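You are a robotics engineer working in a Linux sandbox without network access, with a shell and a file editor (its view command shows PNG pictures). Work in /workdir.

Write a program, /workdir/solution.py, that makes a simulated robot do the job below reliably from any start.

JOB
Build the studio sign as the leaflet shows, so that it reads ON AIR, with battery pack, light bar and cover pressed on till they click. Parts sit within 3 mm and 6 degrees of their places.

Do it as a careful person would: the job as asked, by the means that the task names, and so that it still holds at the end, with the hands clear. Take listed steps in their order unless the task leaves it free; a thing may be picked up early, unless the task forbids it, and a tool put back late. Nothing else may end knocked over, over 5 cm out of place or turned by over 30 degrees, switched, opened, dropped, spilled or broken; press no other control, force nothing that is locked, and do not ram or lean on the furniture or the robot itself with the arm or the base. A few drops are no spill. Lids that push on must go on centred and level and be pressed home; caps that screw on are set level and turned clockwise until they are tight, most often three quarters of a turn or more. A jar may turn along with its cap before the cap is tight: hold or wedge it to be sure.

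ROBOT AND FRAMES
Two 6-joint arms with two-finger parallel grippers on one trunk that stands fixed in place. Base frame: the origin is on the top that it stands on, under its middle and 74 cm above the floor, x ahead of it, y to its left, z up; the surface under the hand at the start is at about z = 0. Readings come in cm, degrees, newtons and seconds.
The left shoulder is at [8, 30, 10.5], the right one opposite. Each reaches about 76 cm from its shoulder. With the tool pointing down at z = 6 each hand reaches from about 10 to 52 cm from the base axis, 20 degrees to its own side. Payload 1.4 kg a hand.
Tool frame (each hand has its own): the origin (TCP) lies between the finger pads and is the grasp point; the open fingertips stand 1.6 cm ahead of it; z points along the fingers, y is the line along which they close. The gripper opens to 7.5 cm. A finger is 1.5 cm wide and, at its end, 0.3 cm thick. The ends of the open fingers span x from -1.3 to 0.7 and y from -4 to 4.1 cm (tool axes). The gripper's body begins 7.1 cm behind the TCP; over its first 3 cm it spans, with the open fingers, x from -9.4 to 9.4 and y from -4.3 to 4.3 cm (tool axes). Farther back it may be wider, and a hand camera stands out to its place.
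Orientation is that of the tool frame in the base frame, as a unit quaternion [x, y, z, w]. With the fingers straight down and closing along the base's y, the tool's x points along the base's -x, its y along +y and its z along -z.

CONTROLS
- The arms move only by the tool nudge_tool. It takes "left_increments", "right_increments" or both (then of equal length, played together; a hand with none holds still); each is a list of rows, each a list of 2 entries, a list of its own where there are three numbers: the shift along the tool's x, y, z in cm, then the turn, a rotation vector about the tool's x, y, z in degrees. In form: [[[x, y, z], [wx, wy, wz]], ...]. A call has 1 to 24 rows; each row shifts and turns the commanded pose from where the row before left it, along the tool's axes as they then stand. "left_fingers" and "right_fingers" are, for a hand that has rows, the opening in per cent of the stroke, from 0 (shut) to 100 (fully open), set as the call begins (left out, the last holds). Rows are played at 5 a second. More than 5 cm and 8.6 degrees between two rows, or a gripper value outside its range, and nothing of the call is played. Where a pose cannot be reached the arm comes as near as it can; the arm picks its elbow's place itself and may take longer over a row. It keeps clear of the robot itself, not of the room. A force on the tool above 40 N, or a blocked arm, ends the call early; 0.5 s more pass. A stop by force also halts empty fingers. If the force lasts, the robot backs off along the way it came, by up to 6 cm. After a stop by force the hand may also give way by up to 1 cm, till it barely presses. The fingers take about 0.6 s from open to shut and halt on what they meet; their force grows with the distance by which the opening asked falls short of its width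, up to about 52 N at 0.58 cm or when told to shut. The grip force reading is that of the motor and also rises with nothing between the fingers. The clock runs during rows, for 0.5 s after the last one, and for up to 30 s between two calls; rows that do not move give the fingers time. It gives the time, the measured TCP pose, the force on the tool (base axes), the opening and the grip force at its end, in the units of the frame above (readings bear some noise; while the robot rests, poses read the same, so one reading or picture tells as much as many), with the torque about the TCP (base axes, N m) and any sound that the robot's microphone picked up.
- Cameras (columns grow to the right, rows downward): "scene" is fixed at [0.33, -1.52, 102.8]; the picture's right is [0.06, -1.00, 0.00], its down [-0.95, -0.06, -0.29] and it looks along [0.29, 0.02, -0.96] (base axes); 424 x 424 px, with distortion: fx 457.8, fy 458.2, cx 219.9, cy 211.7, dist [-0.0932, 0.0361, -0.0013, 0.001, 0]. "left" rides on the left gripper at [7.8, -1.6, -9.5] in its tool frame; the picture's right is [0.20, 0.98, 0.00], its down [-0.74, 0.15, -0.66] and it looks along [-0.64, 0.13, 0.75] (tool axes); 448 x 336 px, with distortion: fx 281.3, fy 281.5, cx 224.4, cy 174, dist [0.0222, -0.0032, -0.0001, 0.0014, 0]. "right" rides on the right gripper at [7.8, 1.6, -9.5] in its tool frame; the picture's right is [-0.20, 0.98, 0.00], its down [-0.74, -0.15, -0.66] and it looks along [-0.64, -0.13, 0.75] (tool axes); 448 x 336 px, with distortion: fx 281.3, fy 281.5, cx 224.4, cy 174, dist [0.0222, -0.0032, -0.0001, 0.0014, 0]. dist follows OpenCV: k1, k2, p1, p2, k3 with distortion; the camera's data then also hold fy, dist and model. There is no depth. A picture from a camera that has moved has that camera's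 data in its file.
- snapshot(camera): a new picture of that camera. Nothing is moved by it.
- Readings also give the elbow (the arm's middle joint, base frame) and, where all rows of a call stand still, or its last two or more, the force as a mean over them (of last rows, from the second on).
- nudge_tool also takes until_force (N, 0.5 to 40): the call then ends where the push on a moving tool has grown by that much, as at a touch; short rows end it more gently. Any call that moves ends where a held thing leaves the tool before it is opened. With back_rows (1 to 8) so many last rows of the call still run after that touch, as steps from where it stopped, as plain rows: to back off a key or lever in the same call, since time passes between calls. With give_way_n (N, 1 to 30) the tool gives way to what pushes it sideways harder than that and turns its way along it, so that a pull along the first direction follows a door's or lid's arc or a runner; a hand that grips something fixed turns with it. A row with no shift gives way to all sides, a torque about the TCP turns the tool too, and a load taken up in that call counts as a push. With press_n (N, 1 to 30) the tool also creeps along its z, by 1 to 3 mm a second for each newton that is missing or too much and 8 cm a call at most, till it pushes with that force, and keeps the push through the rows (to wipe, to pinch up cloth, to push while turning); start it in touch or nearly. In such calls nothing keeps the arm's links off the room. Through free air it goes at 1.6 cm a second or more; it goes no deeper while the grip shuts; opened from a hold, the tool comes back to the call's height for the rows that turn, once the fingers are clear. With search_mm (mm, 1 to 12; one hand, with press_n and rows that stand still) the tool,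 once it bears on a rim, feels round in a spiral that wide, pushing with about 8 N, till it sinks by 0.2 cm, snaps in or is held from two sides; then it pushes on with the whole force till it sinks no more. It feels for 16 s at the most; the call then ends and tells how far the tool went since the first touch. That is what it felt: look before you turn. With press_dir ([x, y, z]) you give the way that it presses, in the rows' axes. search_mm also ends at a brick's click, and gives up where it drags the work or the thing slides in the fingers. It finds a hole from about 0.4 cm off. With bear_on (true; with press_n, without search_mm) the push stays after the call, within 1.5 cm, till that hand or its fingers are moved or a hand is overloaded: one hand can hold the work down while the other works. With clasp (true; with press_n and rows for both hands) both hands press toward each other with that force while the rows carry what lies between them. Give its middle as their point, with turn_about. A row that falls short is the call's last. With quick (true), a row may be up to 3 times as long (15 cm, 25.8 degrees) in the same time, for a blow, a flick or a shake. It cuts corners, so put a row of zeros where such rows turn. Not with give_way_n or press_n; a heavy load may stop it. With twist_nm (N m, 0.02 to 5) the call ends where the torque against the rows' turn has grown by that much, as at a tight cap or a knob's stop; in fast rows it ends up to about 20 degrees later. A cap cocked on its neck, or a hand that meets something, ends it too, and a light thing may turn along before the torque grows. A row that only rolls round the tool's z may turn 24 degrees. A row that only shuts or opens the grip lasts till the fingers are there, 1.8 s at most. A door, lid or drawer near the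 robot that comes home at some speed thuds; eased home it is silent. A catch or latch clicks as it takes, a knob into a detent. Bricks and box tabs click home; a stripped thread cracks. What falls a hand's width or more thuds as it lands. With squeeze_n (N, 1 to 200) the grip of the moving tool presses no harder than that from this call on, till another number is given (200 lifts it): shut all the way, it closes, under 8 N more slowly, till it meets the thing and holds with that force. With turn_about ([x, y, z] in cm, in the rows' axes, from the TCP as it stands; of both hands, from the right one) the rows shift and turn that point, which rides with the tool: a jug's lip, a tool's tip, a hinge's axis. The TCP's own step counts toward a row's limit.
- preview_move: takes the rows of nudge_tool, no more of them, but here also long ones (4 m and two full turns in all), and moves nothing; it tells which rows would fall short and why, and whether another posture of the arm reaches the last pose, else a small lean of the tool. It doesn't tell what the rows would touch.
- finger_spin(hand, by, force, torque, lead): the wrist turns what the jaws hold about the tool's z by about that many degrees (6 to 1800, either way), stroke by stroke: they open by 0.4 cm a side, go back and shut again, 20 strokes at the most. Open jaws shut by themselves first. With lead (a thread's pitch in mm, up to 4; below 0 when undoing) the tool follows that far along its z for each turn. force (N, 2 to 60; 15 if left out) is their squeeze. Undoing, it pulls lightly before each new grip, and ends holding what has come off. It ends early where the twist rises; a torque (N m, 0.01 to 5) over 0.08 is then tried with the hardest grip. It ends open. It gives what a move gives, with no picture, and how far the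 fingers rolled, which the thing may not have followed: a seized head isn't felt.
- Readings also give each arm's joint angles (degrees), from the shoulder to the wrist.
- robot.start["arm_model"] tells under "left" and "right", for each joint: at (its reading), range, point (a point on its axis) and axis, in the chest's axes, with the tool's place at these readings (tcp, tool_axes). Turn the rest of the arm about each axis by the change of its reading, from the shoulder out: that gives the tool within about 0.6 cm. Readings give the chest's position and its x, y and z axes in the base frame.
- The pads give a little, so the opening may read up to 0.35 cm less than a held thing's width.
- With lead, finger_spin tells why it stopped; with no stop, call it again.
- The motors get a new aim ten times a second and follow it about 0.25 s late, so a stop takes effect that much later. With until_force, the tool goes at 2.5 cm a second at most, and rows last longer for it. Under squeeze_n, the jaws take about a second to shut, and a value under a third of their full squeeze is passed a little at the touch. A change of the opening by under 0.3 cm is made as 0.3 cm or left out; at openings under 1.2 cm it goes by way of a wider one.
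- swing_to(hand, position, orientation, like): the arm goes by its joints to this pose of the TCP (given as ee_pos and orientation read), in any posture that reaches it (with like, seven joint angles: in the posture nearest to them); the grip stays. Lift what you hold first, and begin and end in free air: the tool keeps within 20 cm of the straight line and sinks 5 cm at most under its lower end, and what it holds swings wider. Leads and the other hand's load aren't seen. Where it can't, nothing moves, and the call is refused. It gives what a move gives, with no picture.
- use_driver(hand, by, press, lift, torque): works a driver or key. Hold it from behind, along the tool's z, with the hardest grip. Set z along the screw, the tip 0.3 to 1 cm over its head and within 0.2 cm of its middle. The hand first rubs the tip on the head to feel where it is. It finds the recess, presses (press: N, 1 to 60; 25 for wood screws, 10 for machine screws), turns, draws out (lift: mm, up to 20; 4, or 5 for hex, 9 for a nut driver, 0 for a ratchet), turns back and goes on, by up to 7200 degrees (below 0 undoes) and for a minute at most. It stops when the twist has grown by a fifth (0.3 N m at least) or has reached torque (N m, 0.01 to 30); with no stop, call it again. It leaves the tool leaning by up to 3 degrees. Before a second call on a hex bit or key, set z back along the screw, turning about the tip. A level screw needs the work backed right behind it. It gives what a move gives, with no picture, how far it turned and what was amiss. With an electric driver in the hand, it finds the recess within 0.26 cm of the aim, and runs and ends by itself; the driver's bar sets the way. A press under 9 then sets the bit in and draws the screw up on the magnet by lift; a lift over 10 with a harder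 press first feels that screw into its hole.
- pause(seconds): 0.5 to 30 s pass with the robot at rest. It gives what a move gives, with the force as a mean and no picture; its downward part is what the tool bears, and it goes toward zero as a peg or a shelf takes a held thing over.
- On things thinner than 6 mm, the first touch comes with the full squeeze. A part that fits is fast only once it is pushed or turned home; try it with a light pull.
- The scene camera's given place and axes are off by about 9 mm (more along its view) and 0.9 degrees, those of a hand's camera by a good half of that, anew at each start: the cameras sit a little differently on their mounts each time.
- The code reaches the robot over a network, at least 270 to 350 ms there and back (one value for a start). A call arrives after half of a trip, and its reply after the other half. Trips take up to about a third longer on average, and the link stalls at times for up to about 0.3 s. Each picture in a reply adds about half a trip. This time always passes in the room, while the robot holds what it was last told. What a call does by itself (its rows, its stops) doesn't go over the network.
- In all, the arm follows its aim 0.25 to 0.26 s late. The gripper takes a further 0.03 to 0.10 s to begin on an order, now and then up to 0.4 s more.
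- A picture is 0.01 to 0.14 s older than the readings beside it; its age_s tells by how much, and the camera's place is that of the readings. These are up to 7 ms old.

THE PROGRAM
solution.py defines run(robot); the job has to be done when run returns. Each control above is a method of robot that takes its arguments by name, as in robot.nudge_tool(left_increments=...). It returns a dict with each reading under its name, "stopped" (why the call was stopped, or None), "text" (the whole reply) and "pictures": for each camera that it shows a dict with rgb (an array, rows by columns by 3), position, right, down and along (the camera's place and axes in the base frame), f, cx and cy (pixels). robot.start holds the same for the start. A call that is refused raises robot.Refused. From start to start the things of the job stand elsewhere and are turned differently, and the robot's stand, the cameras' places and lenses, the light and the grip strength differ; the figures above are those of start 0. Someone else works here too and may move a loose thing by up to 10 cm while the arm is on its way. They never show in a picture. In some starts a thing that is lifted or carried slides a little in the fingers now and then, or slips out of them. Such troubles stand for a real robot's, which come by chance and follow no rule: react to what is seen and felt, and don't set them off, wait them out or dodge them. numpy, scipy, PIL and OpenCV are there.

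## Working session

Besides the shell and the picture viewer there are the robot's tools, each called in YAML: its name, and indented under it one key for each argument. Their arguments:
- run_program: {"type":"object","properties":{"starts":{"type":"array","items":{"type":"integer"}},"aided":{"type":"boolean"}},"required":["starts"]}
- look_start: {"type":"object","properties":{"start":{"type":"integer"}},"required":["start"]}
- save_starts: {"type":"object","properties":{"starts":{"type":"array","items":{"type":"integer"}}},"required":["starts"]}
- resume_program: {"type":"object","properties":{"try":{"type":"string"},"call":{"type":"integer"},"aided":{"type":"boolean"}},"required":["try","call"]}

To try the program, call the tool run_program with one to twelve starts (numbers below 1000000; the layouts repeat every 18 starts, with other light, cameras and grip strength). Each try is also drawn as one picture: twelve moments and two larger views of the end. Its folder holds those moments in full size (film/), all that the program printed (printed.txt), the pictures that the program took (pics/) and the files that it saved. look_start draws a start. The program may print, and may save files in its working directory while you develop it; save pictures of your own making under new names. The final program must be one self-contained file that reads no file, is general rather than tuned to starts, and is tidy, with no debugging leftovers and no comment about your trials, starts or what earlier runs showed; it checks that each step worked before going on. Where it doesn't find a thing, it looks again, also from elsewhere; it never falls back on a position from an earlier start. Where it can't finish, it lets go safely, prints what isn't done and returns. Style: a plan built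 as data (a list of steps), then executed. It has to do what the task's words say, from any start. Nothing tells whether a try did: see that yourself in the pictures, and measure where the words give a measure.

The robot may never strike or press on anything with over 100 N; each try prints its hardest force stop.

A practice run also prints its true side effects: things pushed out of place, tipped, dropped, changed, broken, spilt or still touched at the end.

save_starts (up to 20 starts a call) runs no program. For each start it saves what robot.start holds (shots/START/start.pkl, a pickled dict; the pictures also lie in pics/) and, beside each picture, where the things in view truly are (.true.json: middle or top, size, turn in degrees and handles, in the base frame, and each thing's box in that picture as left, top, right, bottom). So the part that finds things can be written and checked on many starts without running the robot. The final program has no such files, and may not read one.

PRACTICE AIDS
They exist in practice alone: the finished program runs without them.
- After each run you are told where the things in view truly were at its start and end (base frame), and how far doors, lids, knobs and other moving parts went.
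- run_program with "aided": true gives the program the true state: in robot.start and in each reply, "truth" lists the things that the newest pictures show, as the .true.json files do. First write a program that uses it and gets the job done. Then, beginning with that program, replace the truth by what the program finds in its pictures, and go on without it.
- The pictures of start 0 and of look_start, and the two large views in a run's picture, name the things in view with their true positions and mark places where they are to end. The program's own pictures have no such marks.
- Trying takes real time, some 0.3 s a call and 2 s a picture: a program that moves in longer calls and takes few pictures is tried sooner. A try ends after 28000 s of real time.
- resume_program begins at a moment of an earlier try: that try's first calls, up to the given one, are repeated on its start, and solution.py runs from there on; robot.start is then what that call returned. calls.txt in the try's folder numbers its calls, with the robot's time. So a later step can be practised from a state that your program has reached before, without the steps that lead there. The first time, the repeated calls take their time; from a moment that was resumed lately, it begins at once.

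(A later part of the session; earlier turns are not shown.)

```bash
cd /workdir && ls && wc -l src/*.py && cat src/h_world.py
```

```text
dev
pics
runs
shots
solution.py
src
src_bak_0730
src_bak_0830
src_bak_1010
start0
v
   161 src/a_kin.py
   107 src/b_shapes.py
   196 src/c_models.py
   297 src/d_view.py
    62 src/e_hand.py
   159 src/f_space.py
   237 src/g_arm.py
   150 src/h_world.py
   216 src/i_eyes.py
   234 src/j_plan.py
   320 src/k_find.py
   168 src/l_skills.py
   220 src/m_seat.py
   103 src/n_job.py
  2630 total


# ---------------------------------------------------------------- the work space and travel through it

BOARD = box((-BOARD_HALF[0], -BOARD_HALF[1], -1), (*BOARD_HALF, BOARD_TOP))
PLINTH = box((PLINTH_X - PLINTH_HALF[0], -PLINTH_HALF[1], 0), (PLINTH_X + PLINTH_HALF[0], PLINTH_HALF[1], PLINTH_TOP))
PANEL_CLIPS, COVER_RESTS = shift(0, -18.3, BOARD_TOP), shift(0, -29.5, 1.4)
HOLDERS = ([box((-0.76, -0.99, 0), (0.76, 0.99, POST_TOP), shift(PANEL_X, s * 11.81, 0)) for s in (-1, 1)]
           + [box((-0.34, -0.34, 0), (0.34, 0.34, PIN_TOP), shift(PANEL_X, s * PIN_Y, 0)) for s in (-1, 1)]
           + [box((-1.21, -2.31, BOARD_TOP), (1.21, 2.31, SOCKET_TOP), shift(x, y, 0)) for x, y in SOCKETS]
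           + [box((x - 0.9, -1.3, 0), (x + 0.9, 1.3, 2), PANEL_CLIPS) for x in (-7.5, 7.5)]
           + [box((x - 0.6, -3.1, -0.8), (x + 0.6, 3.1, 0), COVER_RESTS) for x in (-9, 9)])
LEAFLET, LEAFLET_HALF = pose(rot(Y, 27), (16, 0, 0)), 21
NEIGHBOURS = [box((36, -150, 0), (50, 150, 100)), box((7.3, 37, 0), (18, 120, 7.5)), box((14, 52, 0), (40, 120, 28)),
              box((18, 36.8, 0), (22, 120, 2.6)), box((-16, -62, 0), (14, -38, 15))]
FEET = [box((-5.5, -5.5, 0), (5.5, 5.5, 1)), box((-4, -4, 0), (4, 4, 6))] + [
    box((2, y - 10.5, 0), (10, y + 10.5, 1)) for y in (-FOOT_Y, FOOT_Y)]
MAST = box((-2.5, -2.5, 0), (2.5, 2.5, 120))
PARKED = np.array([-80.0, -18, 96, 78, 90, 0])
ABOVE_LOOSE_THINGS = 8.0


class World:
    """The arms, the parts and all that stands in the way, in the frame of the site."""

    def __init__(self, robot, parts):
        self.calibration = Calibration(np.eye(4))
        self.arms = {side: Arm(robot, side, self.calibration) for side in SIDE}
        self.parts = {part.name: part for part in parts}
        self.surroundings = []
        self.fancy, self.chance = np.zeros(3), np.random.default_rng(0)

    def think_again(self, failures):
        """After a failure other directions come into favour, so that the same thing is not simply tried again."""
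        self.fancy = min(failures, 3) * unit(self.chance.normal(size=3))

    def disfavour(self, directions):
        return np.linalg.norm(self.fancy) - directions @ self.fancy

    def other(self, arm):
        return self.arms["left" if arm.side == "right" else "right"]

    def free_arms(self):
        return [arm for arm in self.arms.values() if arm.part is None]

    def on_bench(self, point):
        """Tells whether a point lies on the stretch of the table between the robot and the wall."""
        return apply(inv(self.calibration.base()), point)[0] > 0 and point[0] < 32 and abs(point[1]) < 58

    def holder(self, part):
        return next((arm for arm in self.arms.values() if arm.part is part), None)

    def standing(self, skip=()):
        """The parts whose places are known and that no hand holds."""
        return [part for part in self.parts.values() if part.pose is not None and not self.holder(part) and part not in skip]

    def obstacles(self, skip=()):
        base = self.calibration.base()
        return ([BOARD, PLINTH] + HOLDERS + self.surroundings + [(base @ T, half) for T, half in FEET + [MAST]]
                + [(part.pose @ T, half) for part in self.standing(skip) for T, half in part.boxes])

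    def rooted(self, arm):
        """What an arm leaves in the way even when it is parked, with the berth that the robot gives it."""
        return [(T, half + 1.2) for T, half in arm.boxes(PARKED)[7:10]]

    def balls(self, arm, postures, opening, load=None):
        """Centres and radii of the balls that fill the hand, its load (balls in the tool frame) and the arm."""
        T, chain = self.calibration.forward(arm.side, postures)
        hand = gripper_balls(arm.mount, opening)
        hand = hand if load is None else np.vstack([hand, load])
        links, radii = link_balls(chain)
        centres = hand[:, :3] @ T[:, :3, :3].transpose(0, 2, 1) + T[:, None, :3, 3]
        return np.concatenate([centres, links], 1), np.append(hand[:, 3], radii), T

    def own_clearance(self, arm, centres, radii):
        """The gap between a hand and its own arm's foot and upper arm."""
        hand, upper = centres[:, :-11], centres[:, -11:-8]
        foot = apply(self.calibration.base(), [(FOOT_X, SIDE[arm.side] * FOOT_Y, z) for z in (3, 9)])
        own = np.concatenate([upper, np.broadcast_to(foot, (len(centres), 2, 3))], 1)
        return (np.linalg.norm(hand[:, :, None] - own[:, None], axis=3) - radii[:-11, None] - 6).min((1, 2))

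    def room(self, arm, postures, opening, obstacles, load=None):
        centres, radii, _ = self.balls(arm, postures, opening, load)
        return np.minimum(clearance(centres, radii, obstacles, 6), self.own_clearance(arm, centres, radii))

    def margin(self, arm, q):
        spread = self.calibration.uncertainty(arm.side, q, self.calibration.forward(arm.side, q)[0][:3, 3])
        return 1.3 + 1.3 * math.sqrt(np.linalg.eigvalsh(spread[:3, :3])[-1])

    def load(self, arm):
        if arm.part is None:
            return None
        return carried(arm.hold, arm.part.balls)

    def route(self, arm, goal):
        """A path that keeps its distance and, but for its ends, stays above the loose things; None if there is none."""
        other = self.other(arm)
        obstacles, load = self.obstacles() + other.boxes(), self.load(arm)
        if self.room(arm, goal[None], arm.opening, self.obstacles() + other.boxes()[7:], load)[0] < -0.3:
            return None
        if other.part is not None:
            obstacles += [(other.pose() @ other.hold @ T, half) for T, half in other.part.boxes]
        margin = self.margin(arm, goal)

        def measure(postures):
            centres, radii, T = self.balls(arm, postures, arm.opening, load)
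            room = np.minimum(clearance(centres, radii, obstacles, margin + 0.1), self.own_clearance(arm, centres, radii))
            return room, (centres[..., 2] - radii).min(1), T[:, :3, 3]

        ends = np.array([arm.q, goal])
        end_room, end_low, end_place = measure(ends)

        def is_free(postures):
            room, low, place = measure(postures)
            away = np.linalg.norm((postures[:, None] - ends) * JOINT_LEVER, axis=2)
            aside = np.linalg.norm((place[:, None] - end_place)[..., :2], axis=2)
            return ((leeway(postures) >= min(2, leeway(ends).min() - 1))
                    & (room >= np.minimum(margin, (end_room - 0.15 + 0.15 * away).min(1)))
                    & (low >= np.minimum(ABOVE_LOOSE_THINGS, (end_low - 1.5 + 0.7 * aside).min(1))))

        return find_path(arm.q, goal, is_free)

    def way(self, arm, goal, make_way=2):
        """A path to a posture, or None. The arms make way for each other if they must, so many times at most."""
        if leeway(goal) < -2:
            return None
        other = self.other(arm)
        may_move = make_way and np.abs(other.q - PARKED).max() > 5
        centres, radii, _ = self.balls(arm, goal[None], arm.opening, self.load(arm))
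        crowded = may_move and clearance(centres, radii, other.boxes(), table=-math.inf)[0] < 4
        path = None if crowded else self.route(arm, goal)
        if path is None and may_move:
            self.travel(other, PARKED, make_way - 1)
            path = self.route(arm, goal)
        return path

    def go_along(self, arm, path):
        if not arm.sweep(path, 3.4 if arm.part is None else 2.6):
            raise Trouble(f"the {arm.side} arm was stopped on its way: {arm.hitch}")

    def travel(self, arm, goal, make_way=2):
        path = self.way(arm, goal, make_way)
        if path is None:
            raise Trouble(f"no free way for the {arm.side} arm")
        self.go_along(arm, path)

    def park(self):
        for arm in self.arms.values():
            if np.abs(arm.q - PARKED).max() > 5:
                self.travel(arm, PARKED)
```

```bash
cd /workdir && cat src/i_eyes.py src/k_find.py
```

```text
# ---------------------------------------------------------------- looking

def corners(obstacle):
    T, half = obstacle
    return apply(T, lattice(*[(-h, h) for h in half]))


def ramp(values, no, yes):
    return np.clip(2 * (values - no) / (yes - no) - 1, -1, 1)


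def tints(rgb):
    """Warmth, greenness and lightness, on a log scale."""
    r, g, b = np.moveaxis(np.log(rgb + 4), -1, 0)
    return np.stack([r - b, g - (r + b) / 2, (r + g + b) / 3], -1)


def find_board(view):
    """The pose, in the frame of the view, of the board: in any light the coolest large thing. None if it is not seen."""
    xs, ys = np.arange(-5, 80, 0.5), np.arange(-85, 85, 0.5)
    pixels = view.project(lattice(xs, ys, [BOARD_TOP])).reshape(len(xs), len(ys), 2)
    (warm, green, _), shown = np.moveaxis(view.lookup(tints(view.rgb), pixels), -1, 0), view.lookup(view.free, pixels)
    blue = np.minimum(ramp(warm - np.percentile(warm[shown], 6), 0.36, 0.16), ramp(green, -0.2, -0.1))
    top_view = (blue * shown).astype(np.float32)
    best = (1500, None)
    for turn in range(-20, 21, 2):
        local = lattice(np.arange(-22, 22.1, 0.5), np.arange(-42, 42.1, 0.5), [0]) @ rot(Z, turn)
        beyond = (np.abs(local[:, :2]) - BOARD_HALF).max(1)
        plinth = (np.abs(local[:, :2] - (PLINTH_X, 0)) < PLINTH_HALF).all(1)
        template = np.where(plinth, -1, np.where(beyond < 0, 1, -1.0 * (beyond < 3))).reshape(89, 169)
        match = cv2.matchTemplate(top_view, template.astype(np.float32), cv2.TM_CCORR)
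        i, j = np.unravel_index(match.argmax(), match.shape)
        if match[i, j] > best[0]:
            best = (match[i, j], pose(rot(Z, turn), (xs[i] + 22, ys[j] + 42, 0)))
    return best[1]


def tool_orientations():
    return np.array([rot(Z, turn) @ rot(Y, pitch) @ rot(X, roll) @ DOWN
                     for turn in range(0, 360, 15) for pitch in range(-42, 43, 12) for roll in range(-40, 41, 20)])


ORIENTATIONS = tool_orientations()
SURPRISE = np.diag([0.2, 0.2, 0.2, 0.25, 0.25, 0.25]) ** 2


class Eyes:
    """Takes pictures, ties them to the site and finds places to look from."""

    def __init__(self, robot, world):
        self.robot, self.world = robot, world
        self.scene_pose = None

    def picture(self, camera):
        return View(self.robot.snapshot(camera=camera)["pictures"][camera], camera)

    def occluders(self, skip=()):
        return [(SITE, np.eye(4))] + [(part.shape, part.pose) for part in self.world.standing(skip)] + [
            (arm.part.shape, arm.pose() @ arm.hold) for arm in self.world.arms.values()
            if arm.part is not None and arm.part not in skip]

    def hide_arms(self, view, arms, grow):
        for arm in arms:
            boxes = arm.boxes()
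            hulls = [apply(arm.pose(), hull) for hull in finger_hulls(arm.opening)]
            view.free = view.free & ~cover(view, hulls + [corners(b) for b in boxes[:4] + boxes[7:]], grow)

    def match_site(self, view, pivot, covariance):
        others = self.occluders()[1:]
        return match_edges(lambda motion: edge_samples([view], SITE, np.eye(4), [(shape, motion @ T) for shape, T in others],
                                                       motion), pivot, covariance)

    def find_site(self):
        """Finds the board in the scene picture, and from it where the robot stands."""
        view = self.picture("scene")
        self.hide_arms(view, self.world.arms.values(), 4)
        board = find_board(view)
        if board is None:
            raise Trouble("the work board is not to be seen")
        given = view.T
        view.T = inv(board) @ given
        motion, _, fit = self.match_site(view, np.zeros(3), np.diag([1, 1, 0.7, 0.7, 0.7, 1.5]) ** 2)
        view.T = inv(motion) @ view.T
        if fit.mean() < 0.3:
            raise Trouble("the work board is not clearly seen")
        self.scene_pose = view.T
        board = given @ inv(view.T)
        ray = board[:3, 3] - given[:3, 3]
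        middle = given[:3, 3] - ray * given[2, 3] / ray[2]
        self.world.calibration.stand = inv(pose(rot(Z, rotvec(board[:3, :3])[2]), middle))
        return view

    def scene(self):
        view = self.picture("scene")
        view.T = self.scene_pose
        self.hide_arms(view, self.world.arms.values(), 2)
        return view

    def calibrate_mount(self, arm):
        shots = []
        for opening in (4.5, 2.0, STROKE):
            arm.fingers(opening)
            shots.append((self.picture(arm.side), arm.opening))
        arm.mount, fit = fit_mount(arm.side, shots)
        return fit

    def look(self, arm):
        """A picture of the arm's camera, placed by the edges of the site, which also calibrates the arm."""
        view = self.picture(arm.side)
        arm.note(inverse(arm.side, view.T @ inv(nominal_mount(arm.side))))
        view.arm = arm
        view.T = arm.pose() @ arm.mount
        view.free = view.frame & ~gripper_mask(view, arm.mount, arm.opening)
        self.hide_arms(view, [self.world.other(arm)], 2)
        self.register(view)
        return view

    def register(self, view):
        """Learns from the site's edges in a view where its arm really is. A poor match calls for a wider search."""
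        arm, calibration = view.arm, self.world.calibration
        pivot, doubt = arm.pose()[:3, 3], calibration.uncertainty(arm.side, arm.q, arm.pose()[:3, 3])
        spread = doubt + SURPRISE
        motion, samples, fit = self.match_site(view, pivot, spread)
        view.fit = 0
        if len(fit) > 250 and fit.mean() < 0.6:
            wider = self.match_site(view, pivot, spread + 25 * SURPRISE)
            if wider[2].mean() > max(0.62, fit.mean() + 0.1):
                motion, samples, fit = wider
                spread = spread + 25 * SURPRISE
                calibration.forget(arm.side)
        if len(fit) < 20 or fit.mean() < (0.45 if np.trace(doubt[:3, :3]) < 1 else 0.62):
            return
        _, points, tangents = samples[0]
        axis = np.abs(tangents).argmax(1)
        sound = np.array([fit[axis == k].sum() > 3 + 0.33 * (axis == k).sum() for k in range(3)])[axis]
        if sound.sum() >= max(15, len(sound) / 2):
            _, H, g, _ = fit_motion([(view, points[sound], tangents[sound])], pivot, spread, (2, 2), motion)
            calibration.learn(arm.side, arm.q, pivot, H, -g)
            view.T, view.fit = arm.pose() @ arm.mount, fit.mean()

    def fit_part(self, part, place, views, covariance):
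        """The pose near place that best suits the views, and how well it does (0 to 1)."""
        others = self.occluders([part])
        motion, _, fit = match_edges(lambda motion: edge_samples(views, part.shape, place, others, motion),
                                     apply(place, part.middle), covariance)
        return motion @ place, fit.mean()

    def measure_held(self, arm, views, slack):
        """Where the part sits in the hand, and how well that suits the views; slack is how far (cm) it may have slid."""
        tool, hold = arm.pose(), arm.grasp.between_pads(arm.hold)
        lever = apply(hold, arm.part.middle) - (0, 0, 0.5)
        spread = np.diag([slack, 0.04, slack, 0.5, 1 + 8 * slack, 0.5]) ** 2
        J = np.kron(np.eye(2), tool[:3, :3]) @ np.block([[np.eye(3), np.radians(np.cross(np.eye(3), lever)).T],
                                                         [np.zeros((3, 3)), np.eye(3)]])
        place, fit = self.fit_part(arm.part, tool @ hold, views, J @ spread @ J.T)
        return inv(tool) @ place, fit

    def in_sight(self, eye, points, skip=(), screens=()):
        """The share of the points that nothing known hides from the eye."""
        hidden = screened(list(screens) + self.world.surroundings, points, eye)
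        for shape, T in self.occluders(skip):
            hidden |= shape.hides(T, points, eye)
        return 1 - hidden.mean()

    def vantages(self, arms, points, distance, dislike, skip=(), keep_clear=()):
        """Arms and postures that show the points, the best first; dislike rates lines of sight (unit vectors, n by 3)."""
        target, found = np.mean(points, 0), []
        for arm in arms:
            obstacles = self.world.obstacles() + self.world.rooted(self.world.other(arm)) + list(keep_clear)
            costs, postures = [], []
            for scale, column, row in lattice((0.75, 1, 1.25, 1.6, 2.1), (-0.2, 0, 0.2), (-0.18, -0.38)):
                sight = ORIENTATIONS @ arm.mount[:3, :3] @ unit((column, row, 1))
                T = np.tile(np.eye(4), (len(sight), 1, 1))
                T[:, :3, :3] = ORIENTATIONS
                T[:, :3, 3] = target - scale * distance * sight - ORIENTATIONS @ arm.mount[:3, 3]
                q = arm.joints(T)
                usable = (leeway(q) > 3) & (T[:, 2, 3] > ABOVE_LOOSE_THINGS + 1.6)
                local = ((points - T[:, None, :3, 3]) @ ORIENTATIONS - arm.mount[:3, 3]) @ arm.mount[:3, :3]
                u, v = local[..., 0] / local[..., 2], local[..., 1] / local[..., 2]
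                framed = (np.abs(u) < 0.72) & (v > -0.56) & ((v < -0.06) | (np.abs(u) < 0.15) & (v < 0.3))
                cost = (dislike(sight) + 2.5 * abs(math.log(scale)) + 2 * abs(column) + 4 * (1 - framed.mean(1))
                        + np.linalg.norm((q - arm.q) * JOINT_LEVER, axis=1) / 80 + self.world.disfavour(sight) / 2
                        + np.maximum(0, q[:, 0] - 50) * np.maximum(0, -q[:, 1]) / 250)
                costs.append(cost[usable])
                postures.append(q[usable])
            costs, postures = np.concatenate(costs), np.vstack(postures)
            mine = []
            for batch in np.array_split(np.argsort(costs), 1 + len(costs) // 200):
                if not len(batch) or len(mine) >= 12 and costs[batch[0]] > sorted(c for c, _, _ in mine)[4] or len(mine) > 80:
                    break
                centres, radii, T = self.world.balls(arm, postures[batch], STROKE)
                room = self.world.room(arm, postures[batch], STROKE, obstacles)
                for k in np.flatnonzero(((centres[..., 2] - radii).min(1) > ABOVE_LOOSE_THINGS)
                                        & (room > self.world.margin(arm, postures[batch[0]]) + 0.3)):
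                    q = postures[batch[k]]
                    if all(np.abs(q - other).max() > 10 for _, _, other in mine):
                        seen = self.in_sight(apply(T[k], arm.mount[:3, 3]), points, skip, keep_clear)
                        mine.append((costs[batch[k]] + 6 * (1 - seen), arm, q))
            found += mine
        return [(arm, q) for _, arm, q in sorted(found, key=lambda option: option[0])]

    def go_to_see(self, arms, points, distance, dislike, skip=(), keep_clear=()):
        """Takes one of the arms, which must be empty, to where it sees the points well; None if none can get there."""
        tried = []
        for arm, q in self.vantages(arms, points, distance, dislike, skip, keep_clear):
            if len(tried) < 4 and all(other is not arm or np.abs(q - before).max() > 20 for other, before in tried):
                tried.append((arm, q))
                path = self.world.way(arm, q, 0 if keep_clear else 2)
                if path:
                    self.world.go_along(arm, path)
                    if arm.opening < STROKE - 0.4:
                        arm.fingers(STROKE)
                    return arm
        return None


# ---------------------------------------------------------------- finding the parts

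LEVEL = np.diag([0.35, 0.35, 0.08, 0.6, 0.6, 6]) ** 2
PROPPED = np.diag([0.5, 0.5, 0.5, 4, 4, 4]) ** 2
IN_SLOT = np.diag([0.06, 0.06, 0.4, 1.5, 1.5, 1]) ** 2
VIEW_ERROR = np.diag([0.12, 0.12, 0.12, 0.5, 0.5, 0.5]) ** 2
PATCH_MERIT, CLEAR_LEAD, SIDES_TO_TRY = 0.09, 2.5, 4
OVERVIEWS = lattice((-22, -4, 12), (-30, -10, 10, 28, 44), [1])


def ground(points):
    """The height of the table, the board or the plinth under points."""
    on_plinth = (np.abs(points[..., :2] - (PLINTH_X, 0)) < PLINTH_HALF).all(-1)
    return np.where(on_plinth, PLINTH_TOP, BOARD_TOP * (np.abs(points[..., :2]) < BOARD_HALF).all(-1))


def skin(view, part, T, spot):
    """The nearest point of the part's body in each small patch of the picture round a spot, and its paint.

    The metal bar mirrors what is round it, so only its upper face counts.
    """
    points, paint, eye = apply(T, part.body), part.paint, view.T[:3, 3]
    if part.lamps is not None:
        above = part.body + part.grain * T[2, :3]
        upper = ((above < part.shape.low) | (above > part.shape.high)).any(1)
        points, paint = points[upper], paint[upper]
    order = np.linalg.norm(points - eye, axis=1).argsort()
    patches = np.floor(view.project(points[order]) * np.linalg.norm(spot - eye) / (1.5 * part.grain * view.f))
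    nearest = order[np.unique(patches @ (1, 1e5), return_index=True)[1]]
    return points[nearest], paint[nearest]


def painted(view, points, paint):
    """How much the picture looks like the paint at each of the points."""
    return view.lookup(view.likeness, view.project(points), paint)


def glow(view, part, T, others):
    """Whether the face that should carry the part's lamps shows them (1), does not (-1) or cannot be seen (0)."""
    if part.lamps is None or T[:3, 2] @ unit(view.T[:3, 3] - T[:3, 3]) < 0.4:
        return 0
    face = apply(T, part.lamps)
    face = face[view.sees(face) & ~np.any([shape.hides(place, face, view.T[:3, 3]) for shape, place in others], 0)]
    if len(face) < 250:
        return 0
    share = (painted(view, face, YELLOW) > 0).mean()
    return min(ramp(share, 0.01, 0.06), ramp(share, 0.6, 0.4))


def lamps_right(view, part, T, others):
    """The pose, turned upside down if that is how the lamps show."""
    return max((T, T @ part.upside_down), key=lambda place: glow(view, part, place, others))


class Guess:
    """A pose that a part may be in, near a spot, and how well it suits the last view that it was held against."""

    def __init__(self, part, T, spot=None):
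        self.part, self.T = part, T
        self.spot = apply(T, part.middle) if spot is None else spot
        self.doubt, self.merit, self.edges, self.colour, self.shown = PROPPED, 0, 0, 0, 0

    def fitted(self, view, others, doubt, thorough=False):
        """A new guess, moved onto the edges in the view as far as the doubt allows."""
        part, pivot, T = self.part, apply(self.T, self.part.middle), lamps_right(view, self.part, self.T, others)
        if view.arm:
            doubt = doubt + view.arm.calibration.uncertainty(view.arm.side, view.arm.q, pivot)

        def sampler(motion):
            return edge_samples([view], part.shape, T, others, motion)

        if thorough:
            motion = match_edges(sampler, pivot, doubt)[0]
        else:
            reaches = [r for r in (8, 6, 4, 4) if r < 0.5 * view.f / np.linalg.norm(pivot - view.T[:3, 3])]
            motion = fit_motion(sampler(np.eye(4)), pivot, doubt, reaches + [3, 3])[0]
        motion, H, _, fit = fit_motion(sampler(motion), pivot, doubt, (2, 2), motion)
        step, prior = untwist(motion, pivot), np.linalg.inv(doubt)
        guess = Guess(part, motion @ T, self.spot).rated(view, others)
        guess.doubt = np.linalg.inv(prior + H / 8) + VIEW_ERROR
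        guess.edges = fit.sum() / max(len(fit), 20)
        guess.merit += 0.5 * part.grain * (fit - 0.4).sum() - 0.08 * step @ prior @ step
        return guess

    def rated(self, view, others):
        """Rates the guess by the colours alone."""
        part, eye = self.part, view.T[:3, 3]
        points, paint = skin(view, part, self.T, self.spot)
        shown = view.sees(points) & ~np.any([shape.hides(T, points, eye) for shape, T in others], 0)
        colours, self.shown = painted(view, points, paint) * shown, shown.mean()
        lit = glow(view, part, self.T, others)
        self.colour = 1 if lit > 0.8 else colours.sum() / max(np.count_nonzero(colours), 15)
        self.merit = PATCH_MERIT * colours.sum() + 2 * lit
        return self

    def faces(self, view):
        """How squarely the view shows the side that tells how the part is turned."""
        return abs(self.T[:3, :3] @ self.part.face @ unit(apply(self.T, self.part.middle) - view.T[:3, 3]))

    def sound(self):
        return self.edges > 0.35 and self.colour > 0.25 and self.edges + self.colour / 3 > 0.66


def rough_guesses(view, part, spot, reach, each):
    """For each way of resting, so many different poses near a spot whose paint suits the picture best."""
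    steps = 1.5 * part.grain * np.arange(-(reach // (1.5 * part.grain)), reach // (1.5 * part.grain) + 1)
    places = lattice(spot[0] + steps, spot[1] + steps, [0])
    places[:, 2] = ground(places)
    middle, found = places[len(places) // 2], []
    for rest in part.rests:
        guesses = []
        for turn in range(0, 180 if len(part.symmetries) > 1 and abs(rest[2, 2]) > 0.9 else 360, 4 if part.long else 10):
            T = pose(rot(Z, turn)) @ rest
            points, paint = skin(view, part, shift(middle) @ T, spot)
            scores = painted(view, points - middle + places[:, None], paint).sum(1)
            guesses.append(Guess(part, shift(places[scores.argmax()]) @ T, spot))
            guesses[-1].merit = PATCH_MERIT * scores.max()
        found += best_of(guesses, each)
    return found


def best_of(guesses, count):
    """The best guesses that are not alike."""
    kept = []
    for guess in sorted(guesses, key=lambda guess: -guess.merit):
        if len(kept) < count and all(guess.part is not other.part or guess.part.apart(guess.T, other.T) > 1.2 for other in kept):
            kept.append(guess)
    return kept


class Finder:
    """Finds loose parts by their colour and tells them apart by their shape."""

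    def __init__(self, world, eyes):
        self.world, self.eyes = world, eyes
        self.blues = {"scene": [], "left": [], "right": []}

    def study(self, view, sought):
        """Rates every pixel for each paint, from -1 to 1, but no higher than 0 where something else is known to be."""
        on_board = cover(view, [corners(BOARD)[1::2] * (0.97, 0.99, 1)], 0) & ~cover(view, [corners(PLINTH)], 3)
        tint = tints(view.rgb)
        samples = tint[on_board & view.free]
        if len(samples) > 2000:
            self.blues[view.camera].append(np.median(samples[samples[:, 0] < np.percentile(samples[:, 0], 15) + 0.2], 0))
        board = np.median(self.blues[view.camera] or sum(self.blues.values(), []), 0)
        warm, green, light = np.moveaxis(tint - board, -1, 0)
        grey = np.minimum.reduce([ramp(warm, 0.18, 0.36), ramp(warm - 0.25 * on_board, 0.8, 0.66), ramp(abs(green), 0.16, 0.08)])
        likeness = np.stack([np.minimum(grey, ramp(light, -0.8, -0.4)), ramp(green, 0.15, 0.35),
                             np.maximum(np.minimum(grey, ramp(light, 0.2, -0.2)), ramp(light, -0.5, -0.9)),
                             ramp(green, -0.2, -0.45), np.minimum(ramp(green, 0.04, 0.14), ramp(warm, 0.4, 0.6))], -1)
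        feet = [(self.world.calibration.base() @ T, half) for T, half in FEET]
        known = cover(view, [corners(b) for b in self.world.surroundings + feet]
                      + [[(*xy, PLINTH_TOP) for xy in slot] for slot in SLOTS], 1)
        known |= cover(view, [corners(b) for b in HOLDERS], 1) & (light < 0.5)
        for colour in range(YELLOW):
            alike = [apply(part.pose, part.shape.corners) for part in self.world.standing(sought) if colour in part.paint]
            likeness[(known | cover(view, alike, 1)) & (likeness[..., colour] > 0), colour] = 0
        view.likeness, view.bright = (likeness * view.free[..., None]).astype(np.float32), light > 0.3
        return view

    def find_leaflet(self, view):
        """Finds the leaflet on its easel behind the board; if it does not show, its whole row is kept out of."""
        self.world.surroundings = list(NEIGHBOURS)
        self.study(view, [])
        across = np.arange(-LEAFLET_HALF - 3, LEAFLET_HALF + 3.1, 0.25)
        strip = apply(LEAFLET, lattice([0], across, (0.6, 1.2, 1.8, 2.4)))
        weights = np.repeat(np.where(np.abs(across) < LEAFLET_HALF, 1, -1), 4)
        places = np.arange(-15, 15, 0.25)
        scores = painted(view, strip + places[:, None, None] * Y, WHITE) @ weights / len(weights)
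        y, half = (places[scores.argmax()], LEAFLET_HALF + 0.4) if scores.max() > 0.4 else (0, LEAFLET_HALF + 9)
        self.world.surroundings.append(box((-0.3, y - half, 0), (15, y + half, 30), LEAFLET))

    def patches(self, view, parts):
        """The middles of the patches of the parts' colour that nothing known accounts for, the largest first."""
        part, size = parts[0], 4 if view.arm else 2
        mask = (self.study(view, parts).likeness[..., part.colour] > 0) & (view.bright | (part.colour != WHITE))
        labels, count = ndimage.label(ndimage.binary_opening(mask, np.ones((size, size))), np.ones((3, 3)))
        height = np.mean([apply(rest, part.middle)[2] for rest in part.rests]) + BOARD_TOP
        found = []
        for label in range(1, count + 1):
            points = view.at_height(np.argwhere(labels == label)[:, ::-1], height)
            spot, length = points.mean(0), np.linalg.norm(np.ptp(points, axis=0))
            area = len(points) * (np.linalg.norm(spot - view.T[:3, 3]) / view.f) ** 2
            if (area > 4 and length > 7 if part.long else area > 0.8 and length < 16) and self.world.on_bench(spot):
                found.append((area, spot))
        return [spot for _, spot in sorted(found, key=lambda patch: -patch[0])]

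    def identify(self, view, parts, hint):
        """The best guesses for what a close view shows where the hint is."""
        others = self.eyes.occluders(parts)
        rough = [guess for part in parts for guess in rough_guesses(view, part, hint.spot, 2.5, 4)]
        seats = [Guess(part, part.seats[0] @ turn, hint.spot) for part in parts for turn in (np.eye(4), HALF_TURN)
                 if np.linalg.norm(apply(part.seats[0], part.middle) - hint.spot) < 4]
        level = best_of([guess.fitted(view, others, LEVEL) for guess in rough + [hint]]
                        + [guess.fitted(view, others, IN_SLOT) for guess in seats], 8)
        propped = [guess.fitted(view, others, PROPPED, rank < 3) for rank, guess in enumerate([hint] + level)]
        for guess in propped:
            guess.merit -= 1
        return best_of(level + propped, 2)

    def close_view(self, hint, parts, sights=()):
        """A view of the telling side of what the hint suggests, along another line than the sights; None if out of reach."""
        part, T = hint.part, hint.T

        def dislike(sight):
            return (12 * (np.abs(sight @ T[:3, :3] @ part.face) - 0.77) ** 2 + 4 * (sight @ T[:3, 0]) ** 2
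                    + sum(4 * np.exp(-((sight - old) ** 2).sum(1) / 0.25) for old in sights))

        arm = self.eyes.go_to_see(self.world.free_arms(), apply(T, part.shape.corners), 26 if part.long else 16, dislike, parts)
        return arm and self.study(self.eyes.look(arm), parts)

    def inspect(self, part, T, parts):
        """Looks at what seems to be the part, or another of the parts, from more sides if need be, and notes what it is."""
        hint, sights, best, lead = Guess(part, T), [], None, 0
        for _ in range(SIDES_TO_TRY):
            view = self.close_view(hint, parts, sights)
            if view is None:
                break
            sights.append(unit(hint.spot - view.T[:3, 3]))
            first, *rest = self.identify(view, parts, hint)
            print('   inspect', view.arm.side, '%.2f' % view.fit, hint.spot, *[describe(g) for g in (first, *rest)], 'f%.2f' % first.faces(view))  #DBG
            ahead = first.merit - max([guess.merit for guess in rest], default=0)
            if first.faces(view) < 0.45 or view.sees(apply(first.T, first.part.shape.corners)).sum() < 7:
                ahead = min(ahead, CLEAR_LEAD) / 4
            if first.sound() and first.shown > 0.4 and ahead > lead:
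                best, lead = first, ahead
            if lead > CLEAR_LEAD or first.colour < 0:
                break
            if first.colour > 0.3:
                hint = Guess(first.part, first.T)
        if best:
            best.part.pose, best.part.doubt = best.T, best.doubt
            print('  found', best.part.name, off_truth(best.part, best.T))  #DBG

    def sight(self, part, view):
        """Corrects the pose of a known part by a close view."""
        guess = Guess(part, part.pose).fitted(self.study(view, [part]), self.eyes.occluders([part]), part.doubt + LEVEL / 2, True)
        print('   sight', '%.2f' % view.fit, describe(guess), untwist(guess.T @ inv(part.pose), guess.spot), off_truth(part, guess.T))  #DBG
        if guess.edges < 0.4 or guess.colour < (0.2 if guess.faces(view) > 0.3 else -1) or gap(guess.T, part.pose)[1] > 25:
            part.doubt = None
            raise Trouble(f"the {part.name} is not as it was")
        part.pose, part.doubt = guess.T, guess.doubt
        return part.pose

    def confirm(self, part):
        """Looks whether a part that has been let go stands in its slot, the right way round."""
        seat, others = part.seats[0], self.eyes.occluders([part])
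        part.doubt = None
        view = self.close_view(Guess(part, seat), [part])
        if view:
            guess, *rest = best_of([Guess(part, seat @ turn).fitted(view, others, IN_SLOT, True) for turn in (np.eye(4), HALF_TURN)], 2)
            print('  confirm', view.arm.side, '%.2f' % view.fit, *[describe(g) for g in (guess, *rest)], untwist(guess.T @ inv(seat), seat[:3, 3]), 'apart %.2f' % part.apart(guess.T, seat), off_truth(part, seat))  #DBG
            if guess.sound():
                part.pose, part.doubt = guess.T, guess.doubt
        if not part.is_home():
            part.doubt = None
            self.locate(part)

    def review(self):
        """Looks from above whether the loose parts are still where they were, and finds again those that are not."""
        loose = [part for part in self.world.standing() if not part.seated]
        view = self.study(self.eyes.scene(), loose)
        for part in loose:
            guess = Guess(part, part.pose).rated(view, self.eyes.occluders([part]))
            if guess.shown > 0.4 and guess.colour < -0.6 and (guess.faces(view) > 0.3 or not part.tall):
                print('  gone', describe(guess), off_truth(part, part.pose))  #DBG
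                part.doubt = None
        for part in loose:
            self.locate(part)

    def outlooks(self, near):
        """Views to search, with ever more effort: from above as things are, with the arms aside, then from the hands."""
        yield self.eyes.scene()
        self.world.park()
        yield self.eyes.scene()
        for place in sorted(OVERVIEWS, key=lambda place: np.linalg.norm(place - near)):
            arm = self.eyes.go_to_see(self.world.free_arms(), place + lattice((-6, 6), (-9, 9), [0]), 32,
                                      lambda sight: 6 * (1 + sight[:, 2]))
            if arm:
                yield self.eyes.look(arm)
                yield self.eyes.scene()

    def missing(self, part):
        """The parts that have not been seen from close by and look like this one from afar."""
        return [other for other in self.world.parts.values()
                if other.doubt is None and (other.colour, other.long) == (part.colour, part.long)]

    def search(self, view, part, tried):
        """Inspects all in a view that looks like the part; no spot is tried more than twice."""
        done = []
        while self.missing(part):
            parts = self.missing(part)
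            spots = [spot for spot in self.patches(view, parts)
                     if sum(np.linalg.norm((spot - old)[:2]) < 1.5 for old in tried + done) < 2]
            if not spots:
                return
            done.append(spots[0])
            tried.append(spots[0])
            rough = [guess for some in parts for guess in rough_guesses(view, some, spots[0], 5 if part.long else 2, 1)]
            hint = best_of(rough, 1)[0]
            if hint.merit > 1.5:
                self.inspect(hint.part, hint.T, parts)

    def locate(self, part):
        """Makes sure that the part's pose is known from a close look. Letters that turn up on the way are noted too."""
        if part.doubt is None and part.pose is not None:
            self.inspect(part, part.pose, [part])
        if part.doubt is not None:
            return
        part.lose(part.last_pose if part.pose is None else part.pose)
        tried = []
        for count, view in enumerate(self.outlooks(np.zeros(3) if part.last_pose is None else part.last_pose[:3, 3])):
            self.search(view, part, tried)
            if count == 1 and part.doubt is None and part.last_pose is not None:
                self.inspect(part, part.last_pose, self.missing(part))
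            if part.doubt is not None:
                return
        raise Trouble(f"the {part.name} is nowhere to be seen")
```

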